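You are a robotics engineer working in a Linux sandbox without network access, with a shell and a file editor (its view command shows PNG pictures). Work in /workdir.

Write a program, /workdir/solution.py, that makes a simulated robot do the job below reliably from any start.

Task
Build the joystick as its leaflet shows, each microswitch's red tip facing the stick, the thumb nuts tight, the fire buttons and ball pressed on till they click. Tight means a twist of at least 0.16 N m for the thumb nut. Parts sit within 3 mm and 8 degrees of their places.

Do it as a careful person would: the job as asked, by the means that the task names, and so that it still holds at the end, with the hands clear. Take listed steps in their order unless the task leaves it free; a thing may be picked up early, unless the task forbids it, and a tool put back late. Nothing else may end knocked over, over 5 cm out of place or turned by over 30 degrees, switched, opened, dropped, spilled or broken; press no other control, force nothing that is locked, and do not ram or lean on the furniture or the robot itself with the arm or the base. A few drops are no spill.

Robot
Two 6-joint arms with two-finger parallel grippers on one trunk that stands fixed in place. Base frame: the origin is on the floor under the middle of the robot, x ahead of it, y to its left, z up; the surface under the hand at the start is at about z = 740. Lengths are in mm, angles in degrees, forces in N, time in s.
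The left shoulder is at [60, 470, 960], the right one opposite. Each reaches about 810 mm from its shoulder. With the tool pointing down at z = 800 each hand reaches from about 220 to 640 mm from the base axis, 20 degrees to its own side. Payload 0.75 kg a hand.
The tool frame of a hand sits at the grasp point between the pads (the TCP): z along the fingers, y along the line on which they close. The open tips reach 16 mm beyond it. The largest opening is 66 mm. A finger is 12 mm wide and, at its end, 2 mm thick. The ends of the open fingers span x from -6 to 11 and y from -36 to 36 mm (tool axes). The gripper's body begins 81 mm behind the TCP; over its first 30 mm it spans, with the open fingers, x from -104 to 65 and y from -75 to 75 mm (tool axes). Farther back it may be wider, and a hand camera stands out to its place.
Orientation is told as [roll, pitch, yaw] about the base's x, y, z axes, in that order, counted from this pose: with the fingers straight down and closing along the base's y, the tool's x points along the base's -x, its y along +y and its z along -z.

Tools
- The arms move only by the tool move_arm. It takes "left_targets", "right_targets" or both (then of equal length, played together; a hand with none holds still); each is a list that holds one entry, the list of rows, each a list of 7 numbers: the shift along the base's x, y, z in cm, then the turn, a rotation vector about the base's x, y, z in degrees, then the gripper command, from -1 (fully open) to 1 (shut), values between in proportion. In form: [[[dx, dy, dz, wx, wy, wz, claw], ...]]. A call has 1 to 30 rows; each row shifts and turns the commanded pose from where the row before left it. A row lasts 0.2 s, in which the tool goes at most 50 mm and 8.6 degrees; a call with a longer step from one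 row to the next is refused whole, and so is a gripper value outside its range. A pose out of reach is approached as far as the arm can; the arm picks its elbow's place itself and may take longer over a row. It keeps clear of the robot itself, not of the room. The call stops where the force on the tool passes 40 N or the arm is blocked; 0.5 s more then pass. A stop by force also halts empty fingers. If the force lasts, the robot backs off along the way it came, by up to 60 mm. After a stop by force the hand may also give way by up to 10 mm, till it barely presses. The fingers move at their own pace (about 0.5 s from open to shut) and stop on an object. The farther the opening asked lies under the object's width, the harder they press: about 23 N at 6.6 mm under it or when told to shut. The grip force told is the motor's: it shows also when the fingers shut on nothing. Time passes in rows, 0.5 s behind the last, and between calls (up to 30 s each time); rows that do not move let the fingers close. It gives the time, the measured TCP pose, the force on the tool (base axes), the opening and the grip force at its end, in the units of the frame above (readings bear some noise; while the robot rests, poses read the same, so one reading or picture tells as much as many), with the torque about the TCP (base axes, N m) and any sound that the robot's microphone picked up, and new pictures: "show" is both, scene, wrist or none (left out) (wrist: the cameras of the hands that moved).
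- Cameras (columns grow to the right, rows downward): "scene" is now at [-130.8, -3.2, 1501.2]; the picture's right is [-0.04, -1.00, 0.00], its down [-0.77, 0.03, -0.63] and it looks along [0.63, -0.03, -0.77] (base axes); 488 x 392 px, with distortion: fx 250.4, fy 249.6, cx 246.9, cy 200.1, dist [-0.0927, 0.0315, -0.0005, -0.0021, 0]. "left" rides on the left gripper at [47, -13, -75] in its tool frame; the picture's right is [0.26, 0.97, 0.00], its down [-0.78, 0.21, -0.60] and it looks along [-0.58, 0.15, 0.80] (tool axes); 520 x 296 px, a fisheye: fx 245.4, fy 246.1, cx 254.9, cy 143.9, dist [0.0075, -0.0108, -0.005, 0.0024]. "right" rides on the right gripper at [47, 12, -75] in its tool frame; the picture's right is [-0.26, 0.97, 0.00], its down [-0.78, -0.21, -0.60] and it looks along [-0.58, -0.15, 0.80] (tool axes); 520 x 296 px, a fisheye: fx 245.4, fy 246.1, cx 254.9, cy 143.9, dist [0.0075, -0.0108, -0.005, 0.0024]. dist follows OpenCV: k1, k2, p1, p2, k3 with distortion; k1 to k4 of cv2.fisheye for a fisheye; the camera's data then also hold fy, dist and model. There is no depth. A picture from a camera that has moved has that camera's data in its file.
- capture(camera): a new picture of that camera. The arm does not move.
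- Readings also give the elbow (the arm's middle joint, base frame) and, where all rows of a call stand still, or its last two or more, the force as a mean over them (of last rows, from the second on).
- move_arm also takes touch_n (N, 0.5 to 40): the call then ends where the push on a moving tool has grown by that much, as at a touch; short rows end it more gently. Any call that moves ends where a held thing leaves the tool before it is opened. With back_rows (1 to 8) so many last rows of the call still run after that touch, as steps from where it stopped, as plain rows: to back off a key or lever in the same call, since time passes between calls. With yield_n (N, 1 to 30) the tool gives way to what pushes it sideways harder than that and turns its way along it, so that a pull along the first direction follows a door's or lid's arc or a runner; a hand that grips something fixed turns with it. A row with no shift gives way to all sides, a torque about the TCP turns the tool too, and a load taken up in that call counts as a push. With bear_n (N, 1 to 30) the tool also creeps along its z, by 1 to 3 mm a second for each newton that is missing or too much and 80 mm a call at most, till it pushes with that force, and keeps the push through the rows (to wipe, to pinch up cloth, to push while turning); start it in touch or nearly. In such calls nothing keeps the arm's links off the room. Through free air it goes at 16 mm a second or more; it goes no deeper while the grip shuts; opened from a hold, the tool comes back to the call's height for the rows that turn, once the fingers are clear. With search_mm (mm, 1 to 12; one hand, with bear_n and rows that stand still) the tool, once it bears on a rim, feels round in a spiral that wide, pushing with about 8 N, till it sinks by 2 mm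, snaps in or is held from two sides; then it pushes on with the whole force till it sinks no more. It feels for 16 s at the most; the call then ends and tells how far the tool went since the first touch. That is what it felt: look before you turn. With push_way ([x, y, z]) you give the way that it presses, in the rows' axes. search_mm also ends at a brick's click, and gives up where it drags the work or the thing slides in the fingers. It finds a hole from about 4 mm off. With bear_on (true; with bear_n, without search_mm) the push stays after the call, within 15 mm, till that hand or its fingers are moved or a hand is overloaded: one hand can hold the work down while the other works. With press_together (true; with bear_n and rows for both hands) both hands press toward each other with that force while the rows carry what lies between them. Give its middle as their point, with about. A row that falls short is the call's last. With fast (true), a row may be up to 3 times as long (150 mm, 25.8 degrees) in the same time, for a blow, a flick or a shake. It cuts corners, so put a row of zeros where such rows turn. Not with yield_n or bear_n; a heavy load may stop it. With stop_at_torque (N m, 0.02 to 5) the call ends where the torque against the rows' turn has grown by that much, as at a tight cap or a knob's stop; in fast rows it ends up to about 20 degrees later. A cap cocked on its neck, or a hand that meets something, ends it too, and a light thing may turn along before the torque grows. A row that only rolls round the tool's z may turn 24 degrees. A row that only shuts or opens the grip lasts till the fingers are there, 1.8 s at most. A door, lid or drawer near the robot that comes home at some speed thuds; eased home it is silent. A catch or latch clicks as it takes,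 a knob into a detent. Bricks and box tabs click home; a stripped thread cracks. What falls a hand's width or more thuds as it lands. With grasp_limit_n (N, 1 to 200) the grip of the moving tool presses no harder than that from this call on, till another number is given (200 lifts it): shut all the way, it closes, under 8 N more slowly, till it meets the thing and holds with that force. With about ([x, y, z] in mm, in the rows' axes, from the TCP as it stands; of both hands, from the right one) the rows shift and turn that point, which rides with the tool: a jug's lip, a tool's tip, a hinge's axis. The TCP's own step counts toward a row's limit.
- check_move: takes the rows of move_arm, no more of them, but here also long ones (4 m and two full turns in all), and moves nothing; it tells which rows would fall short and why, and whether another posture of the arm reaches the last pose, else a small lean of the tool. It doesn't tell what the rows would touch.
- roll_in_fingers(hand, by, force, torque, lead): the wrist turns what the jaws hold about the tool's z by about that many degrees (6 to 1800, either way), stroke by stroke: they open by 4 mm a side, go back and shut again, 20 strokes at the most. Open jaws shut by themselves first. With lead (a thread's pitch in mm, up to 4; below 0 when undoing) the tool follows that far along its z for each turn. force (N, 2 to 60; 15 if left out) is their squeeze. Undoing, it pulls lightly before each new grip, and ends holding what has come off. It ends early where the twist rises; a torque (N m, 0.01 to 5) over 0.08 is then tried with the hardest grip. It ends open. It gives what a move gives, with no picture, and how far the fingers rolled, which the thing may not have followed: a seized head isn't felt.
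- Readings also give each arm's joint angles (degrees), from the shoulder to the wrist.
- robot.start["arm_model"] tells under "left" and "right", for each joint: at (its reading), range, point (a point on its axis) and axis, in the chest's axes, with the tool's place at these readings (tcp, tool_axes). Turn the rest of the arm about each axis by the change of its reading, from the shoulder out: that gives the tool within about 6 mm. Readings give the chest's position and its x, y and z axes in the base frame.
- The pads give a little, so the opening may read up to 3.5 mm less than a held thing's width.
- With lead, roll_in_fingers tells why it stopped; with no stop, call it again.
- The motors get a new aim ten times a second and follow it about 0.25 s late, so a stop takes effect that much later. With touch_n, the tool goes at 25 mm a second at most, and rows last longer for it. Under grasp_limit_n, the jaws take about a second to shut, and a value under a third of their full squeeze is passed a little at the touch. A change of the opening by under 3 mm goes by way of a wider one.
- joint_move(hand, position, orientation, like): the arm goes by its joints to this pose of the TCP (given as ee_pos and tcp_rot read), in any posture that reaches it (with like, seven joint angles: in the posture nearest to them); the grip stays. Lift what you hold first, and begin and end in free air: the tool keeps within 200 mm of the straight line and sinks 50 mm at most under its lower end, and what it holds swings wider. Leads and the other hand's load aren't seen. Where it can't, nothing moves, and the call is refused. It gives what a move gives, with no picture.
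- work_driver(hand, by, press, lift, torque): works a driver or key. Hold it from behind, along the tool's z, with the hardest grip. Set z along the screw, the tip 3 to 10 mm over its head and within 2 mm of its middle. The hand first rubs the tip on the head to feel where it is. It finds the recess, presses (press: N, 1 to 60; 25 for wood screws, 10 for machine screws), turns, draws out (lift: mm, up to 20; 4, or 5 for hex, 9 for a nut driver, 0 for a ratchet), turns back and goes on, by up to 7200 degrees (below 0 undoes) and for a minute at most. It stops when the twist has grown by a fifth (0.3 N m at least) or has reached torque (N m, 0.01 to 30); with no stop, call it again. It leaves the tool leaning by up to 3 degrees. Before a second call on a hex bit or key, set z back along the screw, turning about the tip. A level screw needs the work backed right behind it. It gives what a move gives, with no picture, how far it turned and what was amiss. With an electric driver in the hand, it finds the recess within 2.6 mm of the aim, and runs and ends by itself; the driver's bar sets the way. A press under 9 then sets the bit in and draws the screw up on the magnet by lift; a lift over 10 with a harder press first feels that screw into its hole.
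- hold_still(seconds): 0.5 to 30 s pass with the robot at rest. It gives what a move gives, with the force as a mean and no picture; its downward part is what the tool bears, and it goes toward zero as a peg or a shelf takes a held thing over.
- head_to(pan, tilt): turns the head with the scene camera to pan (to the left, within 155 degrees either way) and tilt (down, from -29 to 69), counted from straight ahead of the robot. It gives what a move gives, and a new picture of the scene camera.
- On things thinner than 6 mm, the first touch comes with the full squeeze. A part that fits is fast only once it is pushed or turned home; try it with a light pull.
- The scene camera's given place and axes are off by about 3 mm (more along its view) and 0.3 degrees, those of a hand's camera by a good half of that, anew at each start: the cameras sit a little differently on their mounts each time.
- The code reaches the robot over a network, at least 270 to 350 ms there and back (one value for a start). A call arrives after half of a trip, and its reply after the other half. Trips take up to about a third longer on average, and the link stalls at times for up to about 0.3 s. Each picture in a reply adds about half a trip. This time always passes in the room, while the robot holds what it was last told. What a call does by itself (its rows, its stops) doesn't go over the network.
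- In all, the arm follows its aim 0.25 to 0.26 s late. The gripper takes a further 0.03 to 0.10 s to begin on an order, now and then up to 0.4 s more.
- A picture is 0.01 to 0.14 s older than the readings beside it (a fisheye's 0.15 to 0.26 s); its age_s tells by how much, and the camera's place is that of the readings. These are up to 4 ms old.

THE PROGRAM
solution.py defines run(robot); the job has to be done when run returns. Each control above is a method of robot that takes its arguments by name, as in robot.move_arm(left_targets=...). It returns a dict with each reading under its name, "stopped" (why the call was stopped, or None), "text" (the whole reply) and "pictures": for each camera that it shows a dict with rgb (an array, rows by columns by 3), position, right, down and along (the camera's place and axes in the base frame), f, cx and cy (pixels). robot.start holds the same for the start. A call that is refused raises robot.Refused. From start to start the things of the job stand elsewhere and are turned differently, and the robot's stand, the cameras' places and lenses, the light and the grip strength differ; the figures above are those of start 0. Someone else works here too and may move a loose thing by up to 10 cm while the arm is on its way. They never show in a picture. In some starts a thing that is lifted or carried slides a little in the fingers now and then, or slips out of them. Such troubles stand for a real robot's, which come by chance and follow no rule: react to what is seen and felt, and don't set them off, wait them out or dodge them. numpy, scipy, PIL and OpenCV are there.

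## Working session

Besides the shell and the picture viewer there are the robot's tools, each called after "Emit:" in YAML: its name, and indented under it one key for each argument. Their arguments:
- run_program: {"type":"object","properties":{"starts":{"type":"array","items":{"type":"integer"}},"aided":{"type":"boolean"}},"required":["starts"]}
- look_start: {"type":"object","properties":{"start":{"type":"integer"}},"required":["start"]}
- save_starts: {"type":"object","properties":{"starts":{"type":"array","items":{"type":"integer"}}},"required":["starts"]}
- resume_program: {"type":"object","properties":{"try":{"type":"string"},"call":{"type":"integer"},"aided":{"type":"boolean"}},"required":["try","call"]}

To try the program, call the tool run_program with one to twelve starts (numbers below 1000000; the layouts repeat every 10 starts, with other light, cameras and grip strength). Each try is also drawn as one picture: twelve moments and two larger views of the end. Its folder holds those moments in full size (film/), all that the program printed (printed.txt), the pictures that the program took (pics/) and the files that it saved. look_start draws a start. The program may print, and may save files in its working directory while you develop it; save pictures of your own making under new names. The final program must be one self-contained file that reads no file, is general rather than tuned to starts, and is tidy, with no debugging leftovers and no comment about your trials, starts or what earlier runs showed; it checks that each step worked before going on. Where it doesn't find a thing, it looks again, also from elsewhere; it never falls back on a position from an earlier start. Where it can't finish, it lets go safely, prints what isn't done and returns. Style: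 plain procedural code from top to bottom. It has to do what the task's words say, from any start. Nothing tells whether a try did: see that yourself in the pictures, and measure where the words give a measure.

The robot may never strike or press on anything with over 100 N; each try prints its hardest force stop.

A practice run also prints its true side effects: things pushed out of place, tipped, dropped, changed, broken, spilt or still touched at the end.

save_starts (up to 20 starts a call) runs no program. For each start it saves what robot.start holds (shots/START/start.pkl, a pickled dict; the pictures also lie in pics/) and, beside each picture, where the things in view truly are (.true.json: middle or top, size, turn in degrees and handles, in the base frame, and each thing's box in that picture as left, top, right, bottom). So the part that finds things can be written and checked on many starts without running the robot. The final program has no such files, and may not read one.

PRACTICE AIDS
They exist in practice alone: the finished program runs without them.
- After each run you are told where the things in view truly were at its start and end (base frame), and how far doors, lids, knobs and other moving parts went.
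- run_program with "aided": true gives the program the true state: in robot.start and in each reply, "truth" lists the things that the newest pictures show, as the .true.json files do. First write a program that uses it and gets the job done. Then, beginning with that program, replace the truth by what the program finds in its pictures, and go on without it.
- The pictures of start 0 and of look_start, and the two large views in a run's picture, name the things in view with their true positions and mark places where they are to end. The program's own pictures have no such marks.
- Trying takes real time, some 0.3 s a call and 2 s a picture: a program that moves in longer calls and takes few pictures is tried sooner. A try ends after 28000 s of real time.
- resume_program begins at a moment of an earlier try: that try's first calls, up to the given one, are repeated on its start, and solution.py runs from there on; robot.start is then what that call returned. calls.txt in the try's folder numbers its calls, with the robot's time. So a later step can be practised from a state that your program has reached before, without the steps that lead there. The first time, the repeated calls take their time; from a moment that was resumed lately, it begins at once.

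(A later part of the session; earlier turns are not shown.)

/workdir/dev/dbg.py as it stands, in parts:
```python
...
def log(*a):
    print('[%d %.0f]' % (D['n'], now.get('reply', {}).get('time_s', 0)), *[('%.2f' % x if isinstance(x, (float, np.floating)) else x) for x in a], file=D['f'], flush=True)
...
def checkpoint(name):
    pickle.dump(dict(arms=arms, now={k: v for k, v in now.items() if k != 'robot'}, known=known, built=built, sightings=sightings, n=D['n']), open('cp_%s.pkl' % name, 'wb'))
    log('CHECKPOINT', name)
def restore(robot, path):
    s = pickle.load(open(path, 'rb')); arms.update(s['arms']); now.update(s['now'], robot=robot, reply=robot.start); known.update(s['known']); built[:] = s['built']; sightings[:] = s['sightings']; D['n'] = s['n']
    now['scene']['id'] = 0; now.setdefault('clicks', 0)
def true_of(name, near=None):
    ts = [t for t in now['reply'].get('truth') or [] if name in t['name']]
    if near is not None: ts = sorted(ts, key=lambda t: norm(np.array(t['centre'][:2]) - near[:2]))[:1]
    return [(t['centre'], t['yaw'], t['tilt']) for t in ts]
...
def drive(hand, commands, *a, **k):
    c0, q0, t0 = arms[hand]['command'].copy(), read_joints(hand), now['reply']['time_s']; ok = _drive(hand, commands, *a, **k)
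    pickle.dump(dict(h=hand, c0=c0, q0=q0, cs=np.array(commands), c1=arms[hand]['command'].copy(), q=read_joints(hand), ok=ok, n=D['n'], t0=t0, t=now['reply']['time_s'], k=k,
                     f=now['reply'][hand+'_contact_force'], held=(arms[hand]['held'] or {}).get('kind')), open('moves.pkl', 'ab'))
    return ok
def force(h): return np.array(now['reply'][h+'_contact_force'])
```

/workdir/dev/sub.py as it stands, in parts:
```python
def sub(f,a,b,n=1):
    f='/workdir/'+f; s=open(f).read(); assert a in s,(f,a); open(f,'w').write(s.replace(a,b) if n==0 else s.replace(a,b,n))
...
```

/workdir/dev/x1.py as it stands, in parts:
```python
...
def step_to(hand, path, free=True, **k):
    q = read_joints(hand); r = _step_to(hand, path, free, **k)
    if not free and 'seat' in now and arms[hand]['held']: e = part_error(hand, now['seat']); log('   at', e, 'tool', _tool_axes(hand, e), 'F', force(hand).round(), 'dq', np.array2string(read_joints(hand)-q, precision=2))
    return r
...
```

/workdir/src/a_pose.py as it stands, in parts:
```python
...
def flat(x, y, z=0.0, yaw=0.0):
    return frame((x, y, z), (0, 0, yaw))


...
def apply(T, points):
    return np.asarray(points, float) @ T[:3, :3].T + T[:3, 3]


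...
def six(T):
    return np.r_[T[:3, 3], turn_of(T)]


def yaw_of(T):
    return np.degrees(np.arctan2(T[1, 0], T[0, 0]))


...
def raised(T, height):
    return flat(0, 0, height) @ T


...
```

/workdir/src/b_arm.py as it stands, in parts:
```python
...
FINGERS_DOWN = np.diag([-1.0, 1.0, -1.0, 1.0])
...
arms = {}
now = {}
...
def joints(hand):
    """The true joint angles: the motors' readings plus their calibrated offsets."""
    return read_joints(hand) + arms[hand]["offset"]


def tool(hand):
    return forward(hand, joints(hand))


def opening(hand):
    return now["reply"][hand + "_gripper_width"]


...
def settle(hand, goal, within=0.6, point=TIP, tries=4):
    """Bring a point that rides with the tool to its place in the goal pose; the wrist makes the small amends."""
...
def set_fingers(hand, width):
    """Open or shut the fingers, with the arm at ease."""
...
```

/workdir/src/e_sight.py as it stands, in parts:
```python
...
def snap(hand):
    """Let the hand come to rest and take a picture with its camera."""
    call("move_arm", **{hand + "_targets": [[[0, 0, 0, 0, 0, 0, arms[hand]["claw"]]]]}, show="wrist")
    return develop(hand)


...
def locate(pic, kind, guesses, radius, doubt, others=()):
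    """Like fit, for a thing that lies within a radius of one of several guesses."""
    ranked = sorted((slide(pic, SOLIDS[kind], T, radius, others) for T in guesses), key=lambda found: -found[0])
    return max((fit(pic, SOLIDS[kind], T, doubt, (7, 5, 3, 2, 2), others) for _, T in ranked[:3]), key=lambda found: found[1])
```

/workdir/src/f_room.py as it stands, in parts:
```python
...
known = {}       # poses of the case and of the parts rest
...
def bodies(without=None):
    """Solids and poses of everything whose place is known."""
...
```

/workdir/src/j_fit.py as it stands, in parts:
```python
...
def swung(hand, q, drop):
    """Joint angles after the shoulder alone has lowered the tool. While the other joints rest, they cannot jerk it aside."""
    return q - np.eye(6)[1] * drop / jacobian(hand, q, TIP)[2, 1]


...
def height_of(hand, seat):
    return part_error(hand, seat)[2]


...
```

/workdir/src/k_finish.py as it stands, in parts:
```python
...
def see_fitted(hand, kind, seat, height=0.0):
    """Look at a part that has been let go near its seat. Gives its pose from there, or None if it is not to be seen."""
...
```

```bash
cd /workdir && cat src/j_fit.py src/k_finish.py; echo ------; cat dev/dbg.py dev/x1.py dev/r6.py dev/r7.py dev/lg.sh dev/last.sh dev/sub.py dev/show.py build.sh
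```

```text
# ------------------------------------------------------------------------------------- fitting a part

def assembly():
    """The solids of the case and of what is built into it, as far as they can show."""
    solids = SOLIDS["case"] + [s for kind, seat in built for s in moved(SOLIDS[kind], seat)]
    return [s for s in solids if s["z"][1] > 39 or not is_built("cover")]


def see_case(hand, pic, seat):
    """Correct the case's pose, most of all about a seat, by a picture."""
    held = arms[hand]["held"]
    others = [(SOLIDS[held["kind"]], tool(hand) @ held["pose"])] if held else []
    guess = flat(*known["case"][:2, 3], TABLE, yaw_of(known["case"]))
    T, quality, _ = fit(pic, assembly(), guess, (3, 3, 1.5, 0.4, 0.4, 2), (8, 5, 3, 2, 2), others, seat[:3, 3])
    if quality < 0.45:
        raise Trouble("the case is not where it was")
    known["case"] = T


def over(hand, seat, height):
    """The tool pose that has the held part at a height above its seat."""
    return known["case"] @ flat(0, 0, height) @ seat @ inv(arms[hand]["held"]["pose"])


def part_error(hand, seat):
    """Where the held part is from its seat, in the case's axes."""
    return (inv(known["case"]) @ tool(hand) @ arms[hand]["held"]["pose"])[:3, 3] - seat[:3, 3]


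def look_down(hand, seat):
    check_grip(hand)
    pic = snap(hand)
    see_held(hand, pic)
    if arms[hand]["held"]["kind"] != "cover" or norm(part_error(hand, seat)[:2]) > 60:
        see_case(hand, pic, seat)


def swung(hand, q, drop):
    """Joint angles after the shoulder alone has lowered the tool. While the other joints rest, they cannot jerk it aside."""
    return q - np.eye(6)[1] * drop / jacobian(hand, q, TIP)[2, 1]


def wrist_turns(hand, q, error, point):
    """The turns of the wrist's joints that, with a swing of the shoulder, shift a point and yaw the tool as wanted."""
    return np.r_[0, 0, 0, np.linalg.solve(jacobian(hand, q, point)[np.ix_([0, 1, 2, 5], [1, 3, 4, 5])], error)[1:]]


def amends(hand, goal):
    point, T = arms[hand]["held"]["pose"][:3, 3], tool(hand)
    yaw = 0 if arms[hand]["held"]["kind"] in ROUND else turn_of(goal @ inv(T))[2]
    return wrist_turns(hand, joints(hand), np.r_[apply(goal, point) - apply(T, point), yaw], point)


def line_up(hand, goal):
    """Turn the wrist's joints till a swing of the shoulder would bring the held part to where it is in the goal pose."""
    for _ in range(3):
        change = amends(hand, goal)
        change *= np.abs(change) > [1, 1, 1, 0.17, 0.15, 0.5]
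        if change.any():
            step_to(hand, joints(hand) + change)


def height_of(hand, seat):
    return part_error(hand, seat)[2]


def sink(hand, seat, floor):
    """Lower the held part to a height over its seat, gently at first and faster while it follows. Tells how high it stays."""
    stride, stalls = 3.5, 0
    while stalls < 2 and height_of(hand, seat) > floor + 0.7:
        height = height_of(hand, seat)
        glide(hand, over(hand, seat, max(height - stride, floor - 2)), pace=0.15, free=False)
        stride, stalls = (min(2 * stride, 12), 0) if height - height_of(hand, seat) > 1.2 else (4.5, stalls + 1)
    return height_of(hand, seat)


def rub(hand, seat, radius, push):
    """Slide the held part round in a spiral about its seat's middle, bearing on it lightly."""
    held = arms[hand]["held"]
    size = np.abs(HULL[held["kind"]][:, :2]).max()
    middle = swung(hand, joints(hand) + amends(hand, over(hand, seat, height_of(hand, seat))), push)
    grown = np.sqrt(np.linspace(0.02, 1, 26))
    spiral = [np.r_[radius * k * spin(2, 1080 * k)[:2, 0], 0, 25 / size * k * np.sin(i * 1.1)] for i, k in enumerate(grown)]
    step_to(hand, [middle + wrist_turns(hand, middle, offset, held["pose"][:3, 3]) for offset in spiral] + [middle], free=False)


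def enter(hand, seat, entry, depth):
    """Feel about the seat's middle till the held part goes in by some depth."""
    for radius in (1.2, 1.6, 2.2, 1.2, 1.8, 2.6, 1.4, 2.0):
        for _ in range(2):
            step_to(hand, swung(hand, solve(hand, over(hand, seat, entry)), -5.5), pace=0.2)
            look_down(hand, seat)
            if norm(part_error(hand, seat)[:2]) < 5 and 2 < height_of(hand, seat) - entry < 10:
                break
        line_up(hand, over(hand, seat, entry))
        step_to(hand, swung(hand, joints(hand), height_of(hand, seat) - entry + 2), pace=0.1, free=False)
        for push in (2.5, 3.0):
            if height_of(hand, seat) > entry - 1.5:
                rub(hand, seat, radius, push)
        if height_of(hand, seat) < entry - 1.2 and sink(hand, seat, entry - depth - 1) < entry - depth:
            return
    raise Trouble(f"the {arms[hand]['held']['kind']} does not go in")


# ------------------------------------------------------------------------- bringing a part home

def see_fitted(hand, kind, seat, height=0.0):
    """Look at a part that has been let go near its seat. Gives its pose from there, or None if it is not to be seen."""
    pic = snap(hand)
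    if kind == "cover":
        built.append((kind, seat))
        try:
            see_case(hand, pic, seat)
        finally:
            built.pop()
    else:
        see_case(hand, pic, seat)
    home, others = known["case"] @ seat, bodies()
    T, quality, _ = fit(pic, SOLIDS[kind], raised(home, height), (1, 1, 2, 1, 1, 1), (6, 4, 3, 2, 2), others)
    for lift in (2, 6):
        askew, better, _ = fit(pic, SOLIDS[kind], raised(home, height + lift), (4, 4, 3, 15, 15, 8), (10, 8, 6, 4, 3, 2, 2), others)
        if better > quality + 0.1:
            T, quality = askew, better - 0.1
    return inv(home) @ T if quality > 0.7 * GOOD_FIT[kind] else None


def upright_over(hand, point, width, prefer=None):
    """The best tool pose with the fingers straight down and their tips at a point."""
    poses = np.array([flat(*point, yaw) @ FINGERS_DOWN @ frame(-np.array(TIP)) for yaw in range(0, 360, 15)])
    roll = joints(hand)[5] if prefer is None else prefer
    cost = pose_costs(hand, flat(0, 0, 3) @ poses, width, 3, -2, extra=np.abs(solve(hand, poses)[:, 5] - roll) / 100)
    if not np.isfinite(cost.min()):
        raise Trouble("a part in the case is out of reach")
    return poses[cost.argmin()]


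def touch_top(hand, point, width):
    """Set the fingertips, that far apart, on a point from above."""
    goal = upright_over(hand, point, width)
    glide(hand, raised(tool(hand), max(0, goal[2, 3] + 12 - tool(hand)[2, 3])))
    arms[hand]["claw"] = claw_for(width)
    travel(hand, solve(hand, raised(goal, 7)), margin=2)
    settle(hand, raised(goal, 7))
    glide(hand, raised(goal, -2.5), pace=0.1, free=False)


def bear(hand, force):
    """Push straight down with about that force."""
    q = joints(hand)
    step_to(hand, q - 0.0573 * force * SOFTNESS * jacobian(hand, q, TIP)[2], pace=0.15, free=False)


def tamp(hand, kind, seat, pose):
    """Stir a part that lies askew toward the middle of its seat, with the shut fingers on its top."""
    top = np.array([0, 0, HULL[kind][:, 2].max()])
    start, end = apply(known["case"] @ seat @ pose, top), apply(known["case"] @ seat, top)
    touch_top(hand, start, 0)
    middle = swung(hand, joints(hand), 2.5)
    there = end[:2] - apply(tool(hand), TIP)[:2]
    spots = [there * k for k in np.linspace(0, 1, 6)] + [there + 1.6 * spin(2, angle)[:2, 0] for angle in range(0, 720, 40)] + [there]
    step_to(hand, [middle + wrist_turns(hand, middle, np.r_[spot, 0, 0], TIP) for spot in spots], free=False)
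    bear(hand, 5)
    glide(hand, raised(tool(hand), 30), pace=0.3)
    set_fingers(hand, 60)


def press_till_click(hand):
    """Push harder and harder on what is under the fingers. Tells whether it clicked."""
    for force in (8, 14, 20, 26, 32):
        bear(hand, force)
        if now["clicks"]:
            return True
    return False


def screw_down(hand, seat):
    """Turn the nut that is held on its stud, stroke by stroke, till a twist of 0.2 N m has stopped it."""
    height, tight = height_of(hand, seat), False
    for _ in range(24):
        q = swung(hand, joints(hand), 1.0)
        q[5] = min(q[5] + (35 if tight else 110 if height < -0.7 else 220), 165)
        stopped = not step_to(hand, q, free=False, stop_at_torque=0.25 if tight else 0.2) and "torque" in now["reply"]["stopped"]
        set_fingers(hand, 36)
        arms[hand]["held"] = None
        step_to(hand, np.r_[joints(hand)[:5], -110])
        pose = see_fitted(hand, "nut", seat, height)
        if pose is None or norm(pose[:2, 3]) > 3 or tilt_of(pose) > 12:
            raise Trouble("the nut has come off its stud")
        height = max(pose[2, 3], -2)
        if tight:
            return
        tight = stopped and height < 1.5
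        goal = flat(*apply(known["case"] @ seat, (0, 0, height + 22)), yaw_of(tool(hand) @ FINGERS_DOWN)) @ FINGERS_DOWN
        settle(hand, goal @ flat(-0.6, 0), 0.6, (0, 0, 12))
        set_fingers(hand, 0)
    raise Trouble("the nut does not get tight")


------


# ---- development wrapper
import pickle, time, os, traceback
np.set_printoptions(suppress=True, linewidth=200, precision=1)
D = dict(n=0, pics=0, f=open('log.txt', 'w') if os.path.basename(os.getcwd())[:1].isdigit() or True else None)
def log(*a):
    print('[%d %.0f]' % (D['n'], now.get('reply', {}).get('time_s', 0)), *[('%.2f' % x if isinstance(x, (float, np.floating)) else x) for x in a], file=D['f'], flush=True)
def pose6(T): return np.r_[T[:3, 3], tilt_of(T), yaw_of(T)]
_call = call
def call(name, **a):
    r = _call(name, **a); D['n'] += 1
    if r.get('stopped') or name not in ('move_arm', 'capture') or 'out of reach' in r['text'] or 'sound' in r['text'] or 'click' in r['text'] or name == 'x':
        log('  CALL', name, {k: v for k, v in a.items() if 'targets' not in k}, 'stopped:', r.get('stopped'), '|',
            ' ; '.join(l for l in r['text'].split('\n') if not any(l.startswith(p) for p in ('time_s', 'left_', 'right_', 'chest', 'head pan', 'left joints', 'right joints')))[:400])
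    return r
_develop = develop
def develop(camera):
    p = _develop(camera); D['pics'] += 1; p['id'] = D['pics']; os.makedirs('dbg', exist_ok=True)
    pickle.dump(dict({k: v for k, v in p.items() if k not in ('smooth',)}, camera=camera, truth=now['reply'].get('truth'), n=D['n'], bodies=bodies(),
                     mount=arms[camera]['mount'] if camera in HANDS else None, held=arms[camera]['held'] if camera in HANDS else None), open('dbg/p%03d.pkl' % p['id'], 'wb'))
    return p
_fit = fit
def fit(pic, solids, guess, doubt, *a, **k):
    t = time.process_time(); out = _fit(pic, solids, guess, doubt, *a, **k); kind = next((n for n, s in SOLIDS.items() if s is solids), 'several')
    log('  fit p%d' % pic['id'], kind, 'q', out[1], pose6(out[0]), 'moved', six(inv(guess) @ out[0]))
    pickle.dump(dict(id=pic['id'], kind=kind, solids=solids, guess=guess, T=out[0], q=out[1], doubt=doubt, a=a, k=k), open('dbg/fits.pkl', 'ab'))
    return out
def checkpoint(name):
    pickle.dump(dict(arms=arms, now={k: v for k, v in now.items() if k != 'robot'}, known=known, built=built, sightings=sightings, n=D['n']), open('cp_%s.pkl' % name, 'wb'))
    log('CHECKPOINT', name)
def restore(robot, path):
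    s = pickle.load(open(path, 'rb')); arms.update(s['arms']); now.update(s['now'], robot=robot, reply=robot.start); known.update(s['known']); built[:] = s['built']; sightings[:] = s['sightings']; D['n'] = s['n']
    now['scene']['id'] = 0; now.setdefault('clicks', 0)
def true_of(name, near=None):
    ts = [t for t in now['reply'].get('truth') or [] if name in t['name']]
    if near is not None: ts = sorted(ts, key=lambda t: norm(np.array(t['centre'][:2]) - near[:2]))[:1]
    return [(t['centre'], t['yaw'], t['tilt']) for t in ts]
def _wrap(name, before=None, after=None):
    f = globals()[name]
    def g(*a, **k):
        if before: before(*a, **k)
        r = f(*a, **k)
        if after: after(r, *a, **k)
        return r
    globals()[name] = g
def _plan(p): return 'none' if 'hand' not in p else '%s %s cost %.1f tilt %.0f at %s q %s' % (p['hand'], p['kind'], p['cost'], 180-tilt_of(p['grip']), pose6(p['at']), solve(p['hand'], p['at'] @ p['grip']).round()) + (' to %s' % pose6(p['to']) if 'to' in p else '')
_wrap('take', lambda p: log('TAKE', _plan(p)), lambda r, p: log(' taken, width', opening(p['hand']), 'force', now['reply'][p['hand']+'_contact_force']))
_wrap('add_sighting', None, lambda r, h, *a, **k: log(' offset', h, arms[h]['offset'], pose6(r)))
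_wrap('lay_down', lambda h, p: log('LAY', pose6(p)))
_wrap('settle', lambda h, g, *a, **k: D.update(e0=apply(tool(h), TIP)-apply(g, TIP), n0=D['n']), lambda r, h, g, *a, **k: log('  settle', D['e0'], '->', apply(tool(h), TIP)-apply(g, TIP), D['n']-D['n0']))
_wrap('survey', lambda: log('SURVEY'))
_drive = drive
def drive(hand, commands, *a, **k):
    c0, q0, t0 = arms[hand]['command'].copy(), read_joints(hand), now['reply']['time_s']; ok = _drive(hand, commands, *a, **k)
    pickle.dump(dict(h=hand, c0=c0, q0=q0, cs=np.array(commands), c1=arms[hand]['command'].copy(), q=read_joints(hand), ok=ok, n=D['n'], t0=t0, t=now['reply']['time_s'], k=k,
                     f=now['reply'][hand+'_contact_force'], held=(arms[hand]['held'] or {}).get('kind')), open('moves.pkl', 'ab'))
    return ok
def force(h): return np.array(now['reply'][h+'_contact_force'])
def fetch(kind, seats):
    near = (300, 0)
    for _ in range(4):
        get_bearings()
        T = known['rest'] @ SHAFT_ON_REST if kind == 'shaft' else find(kind, near); explain(apply(T, HULL[kind]))
        plan = plan_direct(kind, T, seats)
        if plan['cost'] < 7:
            if kind == 'cover':
                h = plan['hand']; travel(h, solve(h, known['case'] @ flat(0, 0, 18) @ seats[0] @ plan['grip'])); see_case(h, snap(h), seats[0])
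            take(plan); return plan['hand']
        near = shift(kind, T, *free_places(kind, seats))['to'][:2, 3]
    raise Trouble('no plan')
def bring(kind, seats):
    hand = fetch(kind, seats); step = STEPS[kind]; held = arms[hand]['held']
    turned, costs = seat_costs(hand, kind, seats, inv(held['pose'])[None]); seat = turned[costs.argmin()]; log('SEAT', pose6(seat), costs.min())
    travel(hand, solve(hand, over(hand, seat, step['clear']))); look_down(hand, seat); log('hover', part_error(hand, seat), 'in hand', held['pose'][:3, 3])
    now['hand'], now['seat'], now['i'] = hand, seat, costs.argmin() // len(step['turns'])
    checkpoint('hover_%s%d' % (kind, sum(k == kind for k, _ in built)))
    return hand, seat
def _tool_axes(hand, e): return (inv(tool(hand))[:3, :3] @ known['case'][:3, :3] @ (e*(1, 1, 0)))[:2]
_wrap('line_up', lambda h, g: D.update(n0=D['n']), lambda r, h, g: log('  lined', part_error(h, now['seat']), D['n']-D['n0']))
_step_to = step_to
def step_to(hand, path, free=True, **k):
    q = read_joints(hand); r = _step_to(hand, path, free, **k)
    if not free and 'seat' in now and arms[hand]['held']: e = part_error(hand, now['seat']); log('   at', e, 'tool', _tool_axes(hand, e), 'F', force(hand).round(), 'dq', np.array2string(read_joints(hand)-q, precision=2))
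    return r
def result(hand, kind, seat):
    pic = snap(hand)
    if kind != 'cover': see_case(hand, pic, seat)
    T, q, _ = fit(pic, SOLIDS[kind], known['case'] @ seat, (2, 2, 3, 5, 5, 5), (6, 4, 3, 2, 2), bodies()); log('RESULT', kind, q, six(inv(known['case'] @ seat) @ T))
def plain(kind, seats):
    hand, seat = bring(kind, seats); step = STEPS[kind]
    enter(hand, seat, step['entry'], 2.3); log('IN'); sink(hand, seat, step['release']); del now['seat']
    let_go(hand, opening(hand) + 3.2, 30); set_fingers(hand, 60); result(hand, kind, seat)
    built.append((kind, seats.pop(now['i']))); checkpoint('%s%d' % (kind, sum(k == kind for k, _ in built)))
def setup(robot):
    wake_up(robot)
    for i in range(5):
        if bring_case(): break
    log('case', pose6(known['case']), true_of('case')); checkpoint('ready')
def done(kind, seats):
    built.append((kind, seats.pop(now['i']))); checkpoint('%s%d' % (kind, sum(k == kind for k, _ in built)))
def nut(seats):
    hand, seat = bring('nut', seats)
    enter(hand, seat, STEPS['nut']['entry'], 1.0); sink(hand, seat, 0); checkpoint('nut_on'); snap(hand); log(true_of('nut', known['case'][:3, 3]))
    raise Trouble('stop')
def run(robot):
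    try:
        import sys
        s = [s for s in (0, 3, 8) if abs(pickle.load(open('/workdir/runs/026_start%d/cp_ready.pkl' % s, 'rb'))['now']['reply']['time_s'] - robot.start['time_s']) < .01]
        if s: restore(robot, '/workdir/runs/026_start%d/cp_ready.pkl' % s[0])
        else: setup(robot)
        for kind in ('bush', 'switch', 'shaft', 'gate', 'cover'):
            seats = list(STEPS[kind]['seats'])
            while seats: plain(kind, seats); log('TRUE', true_of(kind, known['case'][:3, 3]), true_of('case'))
        nut(list(STEPS['nut']['seats']))
    except Exception as e: log(traceback.format_exc())
def done(kind, seats):
    built.append((kind, seats.pop(now['i']))); checkpoint('%s%d' % (kind, sum(k == kind for k, _ in built))); now.pop('seat', 0)
_wrap('see_fitted', None, lambda r, h, k, *a: log('FITTED', k, None if r is None else six(r), true_of(k, known['case'][:3, 3] + known['case'][:3, :3] @ a[0][:3, 3])))
_wrap('bear', None, lambda r, h, f: log('BEAR', f, force(h), apply(inv(known['case']) @ tool(h), TIP), now['clicks']))
def run(robot):
    try:
        restore(robot, '/workdir/runs/030_start8/cp_nut_on.pkl'); seats = list(STEPS['nut']['seats'])
        screw_down(now['hand'], now['seat']); glide(now['hand'], raised(tool(now['hand']), 30)); done('nut', seats)
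        seats = list(STEPS['button']['seats'])
        for i in range(2):
            hand, seat = bring('button', seats); enter(hand, seat, 17.5, 3); sink(hand, seat, 0); now['clicks'] = 0
            if i == 0: press_till_click(hand)
            let_go(hand, 40); pose = see_fitted(hand, 'button', seat, 0)
            if not now['clicks']: touch_top(hand, apply(known['case'] @ seat @ pose, (0, 0, 29)), 0); press_till_click(hand); glide(hand, raised(tool(hand), 30)); set_fingers(hand, 60); see_fitted(hand, 'button', seat)
            done('button', seats)
        seats = list(STEPS['washer']['seats']); hand, seat = bring('washer', seats); enter(hand, seat, 34, 3); sink(hand, seat, 0); let_go(hand, 40); see_fitted(hand, 'washer', seat); done('washer', seats)
        seats = list(STEPS['ball']['seats']); hand, seat = bring('ball', seats); enter(hand, seat, 11, 2); sink(hand, seat, 0); now['clicks'] = 0; checkpoint('ball_on'); press_till_click(hand); let_go(hand, 55); see_fitted(hand, 'ball', seat)
    except Exception as e: log(traceback.format_exc())
#!/bin/bash
# lg.sh RUNPREFIX [from-call] [to-call]: log with only the best fit of each picture and kind
python3 - "$@" <<'P'
import sys,glob,re
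d=sorted(glob.glob('/workdir/runs/'+sys.argv[1]+'*'))[0]; a=int(sys.argv[2]) if len(sys.argv)>2 else 0; b=int(sys.argv[3]) if len(sys.argv)>3 else 1e9
out=[]; n=0
for l in open(d+'/log.txt'):
    m=re.match(r'\[(\d+) ',l)
    if m: n=int(m.group(1))
    if not a<=n<=b: continue
    l=re.sub(r' +',' ',l.rstrip()).replace('[ ','[').replace(' ]',']').replace('-0. ','0 ').replace('. ',' ').replace('.]',']'); f=re.search(r'fit (p\d+ \w+) q ([\d.]+)',l)
    if f and out and f.group(1)+' ' in out[-1]:
        if float(f.group(2))>float(re.search(r' q ([\d.]+)',out[-1]).group(1)): out[-1]=l
    else: out.append(l)
print('\n'.join(x[:230] for x in out))
P
#!/bin/bash
# last.sh PATTERN [from] : lines of the newest run's log
cd /workdir; R=$(ls runs | tail -1); echo $R; dev/lg.sh $R ${2:-0} | grep -E "$1|Error|Trouble" | sed 's/dq.*//;s/tool \[[^]]*\] //' | cut -c1-${3:-220}
def sub(f,a,b,n=1):
    f='/workdir/'+f; s=open(f).read(); assert a in s,(f,a); open(f,'w').write(s.replace(a,b) if n==0 else s.replace(a,b,n))
def between(f,a,b,new):
    f='/workdir/'+f; s=open(f).read(); i=s.index(a); j=s.index(b,i) if b else len(s); open(f,'w').write(s[:i]+new+s[j:])
"""show.py RUN ids... : pictures with the last fit of each kind overlaid"""
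from lib import *
import argparse,os
def load_pic(d,i):
    p=pickle.load(open(f'{d}/dbg/p{i:03d}.pkl','rb')); p['smooth']=cv2.GaussianBlur(p['rgb'].astype(np.float32),(0,0),.6); return p
def load_fits(d):
    out=[]
    if not os.path.exists(f'{d}/dbg/fits.pkl'): return out
    f=open(f'{d}/dbg/fits.pkl','rb')
    while True:
        try: out.append(pickle.load(f))
        except EOFError: return out
def rundir(a): return sorted(glob.glob(f'/workdir/runs/{a}*'))[0]
if __name__=='__main__':
    a=argparse.ArgumentParser(); a.add_argument('d'); a.add_argument('n',nargs='+',type=int); a.add_argument('-s',type=float,default=1.3); a.add_argument('-c',type=int,default=3); a.add_argument('-r',default=None); a.add_argument('-raw',action='store_true'); a.add_argument('-both',action='store_true')
    a=a.parse_args(); d=rundir(a.d); F=load_fits(d); ims=[]
    for i in a.n:
        p=load_pic(d,i); best={}
        for f in F:
            if f['id']==i and (f['kind'] not in best or f['q']>best[f['kind']]['q']): best[f['kind']]=f
        for raw in ([True,False] if a.both else [a.raw]):
            im=overlay(p,[] if raw else [(f['solids'],f['T']) for f in best.values()],a.s,mask=False)
            if a.r: x0,y0,x1,y1=[int(int(v)*a.s) for v in a.r.split(',')]; im=im[y0:y1,x0:x1]
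            if p['camera']!='scene': im=im[::-1,::-1].copy()
            cv2.putText(im,f"p{i} "+' '.join('%s %.2f'%(k,f['q']) for k,f in best.items()),(3,14),0,.5,(0,255,255),1); ims.append(im)
    sheet(ims,min(a.c,len(ims)))
#!/bin/bash
# usage: build.sh [dev files]
cd /workdir; cat src/[a-z]_*.py "$@" > solution.py; python3 -m py_compile solution.py
```

```bash
cd /workdir && ls runs | tail -8; ls runs/032_start8; dev/lg.sh 032 | grep -v "fit p" | tail -60 | cut -c1-220
```

```text
026_start8
028_start0
028_start3
028_start8
029_start8
030_start8
031_start8
032_start8
calls.txt
dbg
film
film.png
log.txt
moves.pkl
pics
printed.txt
solution.py
[551 1147] at [-0.5 -0.2 6.6] tool [0.4 -0.3] F [0 -1 6] dq [-0.01 -0.02 0.06 0.15 0.01 23.91]
[552 1148] at [-0.4 -0.2 6.8] tool [0.3 -0.2] F [4 11 -0] dq [-0.05 0 -0.03 0.11 0.07 -0.18]
[556 1159] FITTED nut [-0.7 -0.5 3.8 0 0.6 0] [([282.0, 46.0, 797.0], -21.0, 0)]
[560 1165] settle [1.4 -2.7 -3] -> [-0.2 -0.5 3.6] 4
[565 1184] FITTED nut [-0.5 -0.2 3.4 0.5 0.1 0] [([281.0, 46.0, 797.0], 121.0, 0)]
[567 1188] settle [2.8 1.1 8.7] -> [0.2 -0.2 -0.2] 2
[572 1208] FITTED nut [-0.5 -0.2 2.9 0.2 0.2 0] [([280.0, 45.0, 796.0], -99.0, 0)]
[576 1213] settle [2.4 -0.1 0] -> [-0.6 -1.4 0.1] 4
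[581 1233] FITTED nut [-0.3 -0.5 2.2 0.4 -0.1 0] [([278.0, 43.0, 796.0], 40.0, 0)]
[585 1239] settle [5 1.2 1.7] -> [0.3 0.1 1.2] 4
[590 1261] FITTED nut [-0.4 -0.3 1.7 0.4 -0.1 0] [([278.0, 43.0, 795.0], -178.0, 0)]
[594 1267] settle [2.9 0.8 3.2] -> [0.3 0.8 0.5] 4
[599 1287] FITTED nut [-0.4 -0.4 0.9 0.5 0.1 0] [([275.0, 43.0, 794.0], -37.0, 0)]
[603 1293] settle [2.2 -0.1 2.5] -> [-0.5 -0.7 -0.8] 4
[608 1311] FITTED nut [-0.3 -0.5 0.3 0.2 0.1 0] [([273.0, 41.0, 794.0], 103.0, 0)]
[610 1315] settle [1.1 0.1 -2.3] -> [-0.3 -0.3 -0.6] 2
[615 1334] FITTED nut [-0.5 -0.4 -0.2 0.4 0.2 0] [([271.0, 40.0, 793.0], -117.0, 0)]
[619 1341] settle [0.8 0 0.1] -> [0.2 0.6 1.5] 4
[624 1361] FITTED nut [-0.3 -0.3 -0.9 0.6 0.1 0] [([271.0, 41.0, 793.0], 25.0, 0)]
[627 1366] settle [1.7 -0.7 1.3] -> [0.5 0.2 0.2] 3
[632 1379] FITTED nut [-0.2 -0.4 -1.1 0.5 -0.1 0] [([270.0, 40.0, 792.0], -85.0, 0)]
[636 1385] settle [1.4 -0.3 -1.3] -> [0.7 1.5 0.6] 4
[641 1398] FITTED nut [0.1 -0.5 -1.5 0.5 -0.1 0] [([270.0, 40.0, 792.0], 167.0, 0)]
[645 1404] settle [2 1.6 1.7] -> [1.8 1.4 0.7] 4
[650 1416] FITTED nut [-0.1 -0.2 -1.4 0.4 0.3 0] [([270.0, 42.0, 792.0], 54.0, 0)]
[653 1420] settle [2.4 0.5 0.4] -> [-0.3 -0.3 0.4] 3
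[658 1433] FITTED nut [-0.2 -0.1 -1.4 0.4 0.1 0] [([270.0, 42.0, 791.0], -25.0, 0)]
[661 1437] settle [1.2 -3.3 -0.9] -> [-0.1 -0.5 0.3] 3
[666 1450] FITTED nut [-0.1 -0.2 -1.6 0.5 0.2 0] [([271.0, 40.0, 791.0], -28.0, 0)]
[670 1456] settle [0.3 1.1 -1.4] -> [0.2 0 -0.3] 4
[675 1468] FITTED nut [-0.3 -0.3 -1.3 0.3 0.4 -0] [([272.0, 43.0, 791.0], -32.0, 0)]
[679 1474] settle [5.4 -7 -3.6] -> [1 1.5 1.4] 4
[684 1487] FITTED nut [-0.1 -0.2 -1.6 0.3 0.2 0] [([273.0, 43.0, 791.0], -34.0, 0)]
[688 1492] settle [0.3 -0.6 -2.9] -> [-0.2 0.5 0.6] 4
[690 1498] CALL move_arm {'stop_at_torque': 0.2} stopped: stopped in row 16 (right hand): the held thing left the tool; the commanded pose is now the measured one | stopped in row 16 (right hand): the held thing left the
[693 1505] Traceback (most recent call last):
 File "solution.py", line 1535, in run
 screw_down(now['hand'], now['seat']); glide(now['hand'], raised(tool(now['hand']), 30)); done('nut', seats)
 ~~~~~~~~~~^^^^^^^^^^^^^^^^^^^^^^^^^^
 File "solution.py", line 1416, in screw_down
 pose = see_fitted(hand, "nut", seat, height)
 File "solution.py", line 1471, in g
 r = f(*a, **k)
 File "solution.py", line 1347, in see_fitted
 see_case(hand, pic, seat)
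 ~~~~~~~~^^^^^^^^^^^^^^^^^
 File "solution.py", line 1246, in see_case
 raise Trouble("the case is not where it was")
<run_path>.Trouble: the case is not where it was
```

View /workdir/start0/pics/000_scene.png

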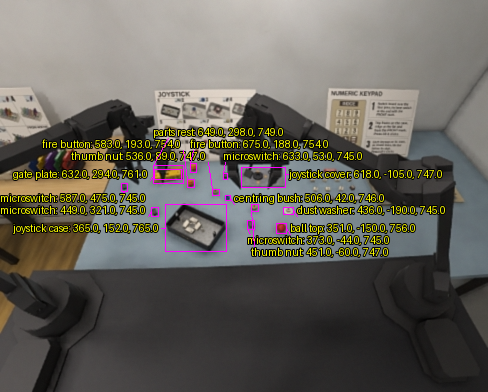

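```bash
cd /workdir && tail -5 runs/031_start8/calls.txt | cut -c1-300; cat runs/031_start8/printed.txt | tail; dev/lg.sh 031 | grep -v "fit p" | tail -50 | cut -c1-200
```

```text
655 1448.6 s move_arm
656 1457.0 s move_arm
657 1458.3 s move_arm
658 1464.6 s move_arm
659 1465.7 s move_arm
[551 1147] STROKE True 24 [-0.12 0.3 0.06] [0.4 -1.2 5.8] 22.10 [1.2 0.1 26.9]
[556 1159] NUT 0.77 [-0.5 -0.3 4.2] [([285.0, -33.0, 765.0], -88.0, 0)] [([282.0, 46.0, 797.0], -21.0, 0)]
[560 1165] settle [0.8 -2.6 -2.9] -> [0.8 1.2 1.4] 4
[562 1177] STROKE True 220 [-0.43 0.16 0.1] [4.6 11.3 7.8] 22.20 [-0.8 1.4 25.8]
[565 1186] NUT 0.79 [-0.3 -0.6 3.2] [([285.0, -32.0, 765.0], -89.0, 0)] [([283.0, 47.0, 797.0], 122.0, 0)]
[568 1190] settle [-0.4 -1.7 -0.8] -> [-0.5 -0.5 -0.4] 3
[570 1202] STROKE True 220 [0.04 -0.01 0.09] [1.9 3.8 9.8] 22.90 [2.9 -0.5 23.8]
[573 1210] NUT 0.82 [-0.2 -0.2 3.3] [([283.0, -34.0, 765.0], -88.0, 0)] [([280.0, 45.0, 796.0], -96.0, 0)]
[577 1216] settle [-1.6 -4.6 -6.5] -> [-1 -2 -1.7] 4
[579 1228] STROKE True 220 [-0.04 0.08 0.05] [2.6 4.9 8.1] 22.80 [2.5 -0.6 22.7]
[582 1237] NUT 0.89 [-0.3 -0.4 2.3] [([281.0, -35.0, 765.0], -87.0, 0)] [([277.0, 44.0, 796.0], 43.0, 0)]
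[584 1240] settle [2.5 0.5 3.2] -> [0.6 0 -0.4] 2
[586 1251] STROKE True 220 [-0.24 0.04 0.09] [4.5 8.3 7.3] 22.20 [0.8 0.3 22.7]
[589 1260] NUT 0.86 [-0.4 -0.4 1.7] [([280.0, -35.0, 765.0], -87.0, 0)] [([276.0, 43.0, 795.0], -177.0, 0)]
[591 1263] settle [0.4 -1 -2.1] -> [-0.4 -0.2 -0.6] 2
[593 1276] STROKE True 220 [-0.5 0.14 0.09] [6.2 10.3 10] 22.40 [2.5 -0.6 21.6]
[596 1285] NUT 0.81 [-0.4 -0.3 1.2] [([278.0, -37.0, 765.0], -86.0, 0)] [([273.0, 42.0, 794.0], -35.0, 0)]
[598 1288] settle [2.8 1 -0.4] -> [-0.1 0.5 0.4] 2
[600 1297] STROKE True 220 [-0.07 0.03 0.11] [0.7 -0.7 6.7] 22.50 [1.3 0.9 22.3]
[603 1306] NUT 0.91 [-0.3 -0.3 0.5] [([278.0, -37.0, 765.0], -86.0, 0)] [([272.0, 41.0, 794.0], 105.0, 0)]
[607 1312] settle [2.8 0.3 2.7] -> [0.1 -0.4 -0.6] 4
[609 1320] STROKE True 219 [-0.51 0.17 0.11] [5.5 12.5 9.9] 22.10 [0.4 1 20.4]
[612 1328] NUT 0.83 [-0.6 -0.1 0.1] [([277.0, -37.0, 765.0], -86.0, 0)] [([271.0, 42.0, 793.0], -116.0, 0)]
[613 1330] settle [1.8 0.1 -1.6] -> [0 0 0.2] 1
[615 1338] STROKE True 220 [-0.02 0.06 0.06] [2.2 2.4 6.7] 22.50 [1.2 -0.3 21.6]
[618 1347] NUT 0.89 [-0.4 -0.1 -0.8] [([275.0, -38.0, 765.0], -86.0, 0)] [([269.0, 41.0, 793.0], 28.0, 0)]
[621 1352] settle [3.6 0.6 4.3] -> [-0.3 0.3 -0.1] 3
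[623 1362] STROKE True 219 [-0.09 -0.06 0.13] [2 3.4 10] 22.80 [2.4 0.3 19.6]
[626 1371] NUT 0.91 [-0.4 -0.2 -1.3] [([274.0, -39.0, 765.0], -85.0, 0)] [([267.0, 39.0, 792.0], 169.0, 0)]
[630 1377] settle [3.3 1.1 0.7] -> [0.1 -1.5 -1.3] 4
[632 1388] CALL move_arm {'stop_at_torque': 0.2} stopped: stopped in row 24 (right hand): the torque grew by the amount asked; the commanded pose is now the measured one | stopped in row 24 (right han
[632 1388] STROKE False 176 [0.26 -0.16 -0.18] [-2.6 -5.2 -0.3] 22.40 [0.5 1.3 18.5]
[635 1396] NUT 0.94 [-0.1 0 -1.8] [([274.0, -40.0, 765.0], -85.0, 0)] [([267.0, 39.0, 791.0], -11.0, 0)]
[637 1399] settle [-1 2.8 9.1] -> [0.5 0.2 -0.8] 2
[639 1408] STROKE True 219 [-0.06 0.13 0.24] [6.9 -2.9 10.1] 20.00 [10.3 10.9 17.1]
[642 1417] NUT 0.89 [-0.2 0 -1.6] [([269.0, -40.0, 765.0], -89.0, 0)] [([267.0, 39.0, 791.0], -67.0, 0)]
[645 1421] settle [-2 -3.8 -3.1] -> [-0.2 -0.2 0.9] 3
[647 1432] STROKE True 218 [-0.7 0.34 0.45] [6.9 13.5 7.9] 22.40 [0.7 2.3 16.6]
[650 1441] NUT 0.89 [-0.1 -0.4 -1.9] [([267.0, -40.0, 765.0], -90.0, 0)] [([267.0, 39.0, 791.0], -79.0, 0)]
[654 1447] settle [3.2 2.2 1.2] -> [-0.1 0.4 -0.8] 4
[656 1457] CALL move_arm {'stop_at_torque': 0.35} stopped: stopped in row 28 (right hand): the held thing left the tool; the commanded pose is now the measured one | stopped in row 28 (right hand): th
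[656 1457] STROKE False 215 [0.05 -0.12 0.01] [-1.6 -3.5 -0.6] 0.00 [5.3 10.7 16.6]
[659 1466] Traceback (most recent call last):
 File "solution.py", line 1439, in run
 q = joints(hand); q[5] = -110; step_to(hand, q); pic = snap(hand); see_case(hand, pic, seat)
 ~~~~~~~~^^^^^^^^^^^^^^^^^
 File "solution.py", line 1245, in see_case
 raise Trouble("the case is not where it was")
<run_path>.Trouble: the case is not where it was
```

```bash
cd /workdir && cat > dev/r8.py <<'E'
def twist(hand): return np.array(now['reply'][hand + '_wrist_torque'])
def regrip(hand, seat, height, x, roll=-160):
    set_fingers(hand, 36); arms[hand]['held'] = None
    step_to(hand, np.r_[joints(hand)[:5], roll])
    pose = see_fitted(hand, 'nut', seat, height); height = max(pose[2, 3], -2)
    log('NUT', six(pose), true_of('nut', (known['case'] @ seat)[:3, 3]), true_of('case'))
    goal = flat(*apply(known["case"] @ seat, (0, 0, height + 22)), yaw_of(tool(hand) @ FINGERS_DOWN)) @ FINGERS_DOWN
    settle(hand, goal @ flat(-x, 0), 0.6, (0, 0, 12)); set_fingers(hand, 0)
    return height
def roll(hand, by):
    q = arms[hand]['command'] + np.eye(6)[5] * by
    drive(hand, [q, q, q, q]); log('ROLL', by, joints(hand)[5], np.array2string(twist(hand), precision=2), force(hand), opening(hand), now['reply'][hand + '_grip_force'])
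    return twist(hand)[2]
def run(robot):
    try:
        restore(robot, '/workdir/runs/030_start8/cp_nut_on.pkl'); hand, seat = now['hand'], now.pop('seat'); height = height_of(hand, seat)
        roll(hand, 160 - joints(hand)[5])
        for i in range(12):
            height = regrip(hand, seat, height, 0.6)
            if height < 0: checkpoint('near')
            step_to(hand, swung(hand, joints(hand), 1.0), free=False)
            if height > 0: roll(hand, 320); continue
            if any(roll(hand, 20) > 0.2 for _ in range(16)): break
        for i in range(4):
            height = regrip(hand, seat, height, 4)
            step_to(hand, swung(hand, joints(hand), 1.0), free=False)
            for _ in range(5): roll(hand, 6)
        regrip(hand, seat, height, 4)
    except Exception as e: log(traceback.format_exc())
E
./build.sh dev/dbg.py dev/x1.py dev/r8.py
```

```text
(no output)
```

Emit:
resume_program:
  try: "030_start8"
  call: 550
  aided: true

```text
start 8: the program ran to its end; ended at 1161 s after 6 calls; force stops 0; side effects: none; picture: runs/033_start8/film.png
truly, at the start (base frame, mm): joystick case middle [430.0, 142.0, 765.0], turned 15.0 degrees; centring bush middle [591.0, 205.0, 746.0], turned 50.0 degrees; microswitch middle [646.0, 222.0, 745.0], turned 170.0 degrees; microswitch middle [487.0, 357.0, 745.0], turned -160.0 degrees; microswitch middle [407.0, 321.0, 745.0], turned -109.0 degrees; microswitch middle [419.0, 514.0, 745.0], turned -97.0 degrees; stick shaft middle [640.0, 346.0, 788.0], turned -56.0 degrees; gate plate middle [607.0, 324.0, 761.0], turned -56.0 degrees; joystick cover middle [593.0, -184.0, 747.0], turned -92.0 degrees; dust washer middle [449.0, -224.0, 745.0], turned -133.0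 degrees; thumb nut middle [538.0, -27.0, 747.0], turned -54.0 degrees; fire button middle [403.0, -129.0, 754.0], turned 141.0 degrees; thumb nut middle [582.0, 107.0, 747.0], turned -131.0 degrees; fire button middle [375.0, 26.0, 754.0], turned 135.0 degrees; ball top middle [469.0, -141.0, 756.0], turned -98.0 degrees; eight keycap middle [480.0, -318.0, 746.0], turned -105.0 degrees
truly, at the end (base frame, mm): joystick case middle [285.0, -33.0, 765.0], turned -88.0 degrees; joystick cover middle [285.0, -33.0, 787.0], turned -88.0 degrees; dust washer middle [449.0, -224.0, 745.0], turned -133.0 degrees; thumb nut middle [282.0, 46.0, 797.0], turned -16.0 degrees; fire button middle [403.0, -129.0, 754.0], turned 141.0 degrees; fire button middle [375.0, 26.0, 754.0], turned 135.0 degrees; ball top middle [469.0, -141.0, 756.0], turned -98.0 degrees; parts rest middle [621.0, 335.0, 749.0], turned -56.0 degrees
```

```bash
cd /workdir && dev/lg.sh 033 | tail -30; cat runs/033_start8/calls.txt | tail -8
```

```text
[551 1147] ROLL 19.43 160.02 [0.11 0.08 0.05] [-4.2 -10.2 9.1] 22.10 33.30
[556 1160] fit p1 several q 0.24 [283.7 -36.9 740.2 0.2 -89.2] moved [-0.2 0.7 0.2 0 -0.2 -0.3]
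[556 1160] Traceback (most recent call last):
 File "solution.py", line 1546, in run
 height = regrip(hand, seat, height, 0.6)
 File "solution.py", line 1532, in regrip
 pose = see_fitted(hand, 'nut', seat, height); height = max(pose[2, 3], -2)
 File "solution.py", line 1347, in see_fitted
 see_case(hand, pic, seat)
 ~~~~~~~~^^^^^^^^^^^^^^^^^
 File "solution.py", line 1246, in see_case
 raise Trouble("the case is not where it was")
<run_path>.Trouble: the case is not where it was

549 1143.5 s move_arm
550 1144.9 s move_arm
551 1147.1 s move_arm
552 1148.3 s move_arm
553 1149.4 s move_arm
554 1156.4 s move_arm
555 1159.2 s move_arm
556 1160.3 s move_arm
```

```bash
cd /workdir/dev && python3 show.py 033 1 -both -s 1.5 -c 2 && cp ../tmp/a.png ../tmp/b.png; python3 show.py 032 1 5 -both -s 1.2 -c 2
```

```text
(no output)
```

View /workdir/tmp/b.png

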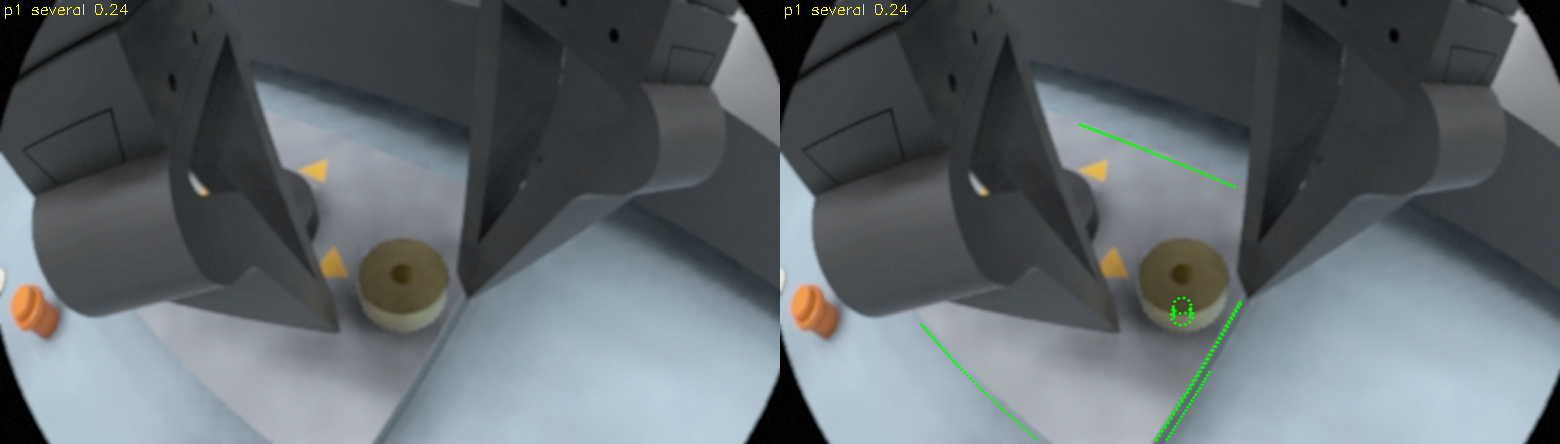

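View /workdir/tmp/a.png

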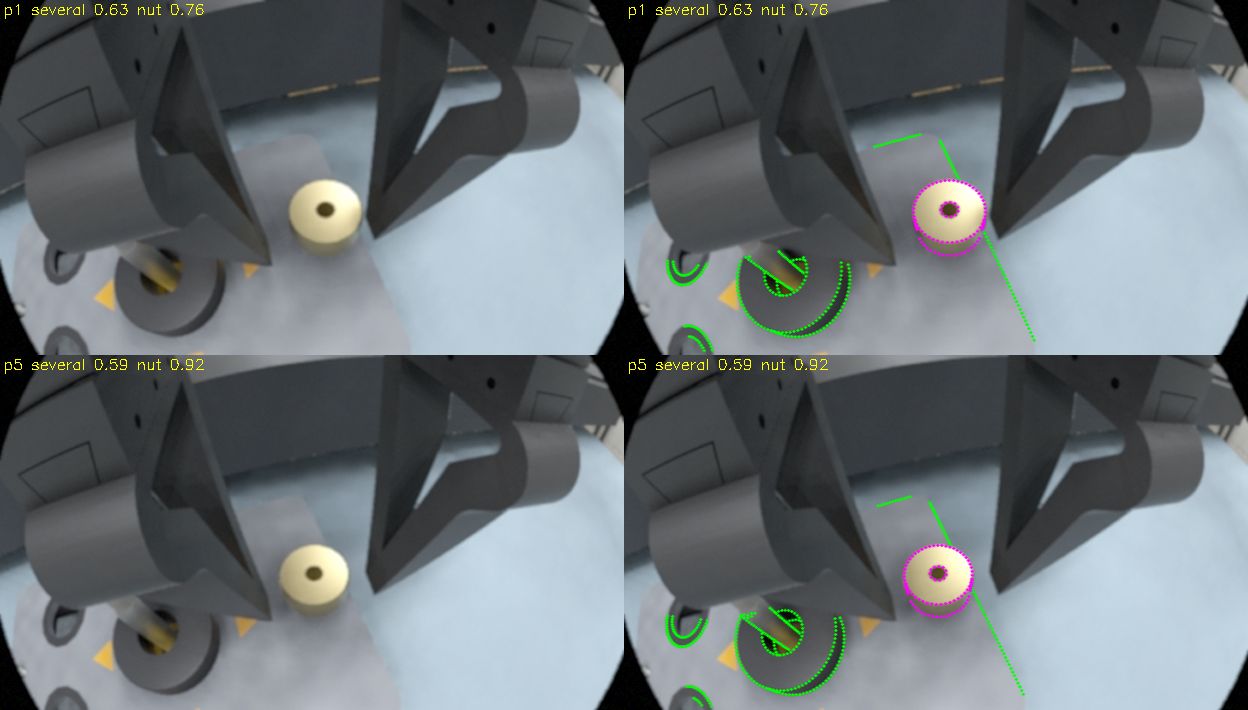

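```bash
cd /workdir && python3 - <<'E'
import sys; sys.path.insert(0,'dev')
from sub import *
sub('dev/r8.py',"""    pose = see_fitted(hand, 'nut', seat, height); height = max(pose[2, 3], -2)
    log('NUT', six(pose),""","""    home = known['case'] @ seat
    T, quality, _ = locate(snap(hand), 'nut', [raised(home, height)], 10, (4, 4, 1.5, 0.5, 0.5, 1), bodies()); height = T[2, 3] - home[2, 3]
    known['case'] = flat(*(T - home)[:2, 3]) @ known['case']
    log('NUT', quality, height, (T - home)[:2, 3],""")
sub('dev/r8.py',"set_fingers(hand, 36)","set_fingers(hand, 42)")
sub('dev/r8.py',"height < 0","height < 0.3"); sub('dev/r8.py',"height > 0:","height > 0.3:")
E
./build.sh dev/dbg.py dev/x1.py dev/r8.py
```

```text
(no output)
```

Emit:
resume_program:
  try: "030_start8"
  call: 550
  aided: true

```text
start 8: the program ran to its end; ended at 1472 s after 156 calls; force stops 0; side effects: none; picture: runs/034_start8/film.png
truly, at the start (base frame, mm): joystick case middle [430.0, 142.0, 765.0], turned 15.0 degrees; centring bush middle [591.0, 205.0, 746.0], turned 50.0 degrees; microswitch middle [646.0, 222.0, 745.0], turned 170.0 degrees; microswitch middle [487.0, 357.0, 745.0], turned -160.0 degrees; microswitch middle [407.0, 321.0, 745.0], turned -109.0 degrees; microswitch middle [419.0, 514.0, 745.0], turned -97.0 degrees; stick shaft middle [640.0, 346.0, 788.0], turned -56.0 degrees; gate plate middle [607.0, 324.0, 761.0], turned -56.0 degrees; joystick cover middle [593.0, -184.0, 747.0], turned -92.0 degrees; dust washer middle [449.0, -224.0, 745.0], turned -133.0 degrees; thumb nut middle [538.0, -27.0, 747.0], turned -54.0 degrees; fire button middle [403.0, -129.0, 754.0], turned 141.0 degrees; thumb nut middle [582.0, 107.0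, 747.0], turned -131.0 degrees; fire button middle [375.0, 26.0, 754.0], turned 135.0 degrees; ball top middle [469.0, -141.0, 756.0], turned -98.0 degrees; eight keycap middle [480.0, -318.0, 746.0], turned -105.0 degrees
truly, at the end (base frame, mm): joystick case middle [307.0, -53.0, 765.0], turned -88.0 degrees; stick shaft middle [306.0, -35.0, 788.0], turned 153.0 degrees; joystick cover middle [307.0, -52.0, 787.0], turned -87.0 degrees; thumb nut middle [304.0, 26.0, 791.0], turned -6.0 degrees; fire button middle [403.0, -129.0, 754.0], turned 141.0 degrees; fire button middle [375.0, 26.0, 755.0], turned 135.0 degrees; parts rest middle [621.0, 335.0, 749.0], turned -56.0 degrees
```

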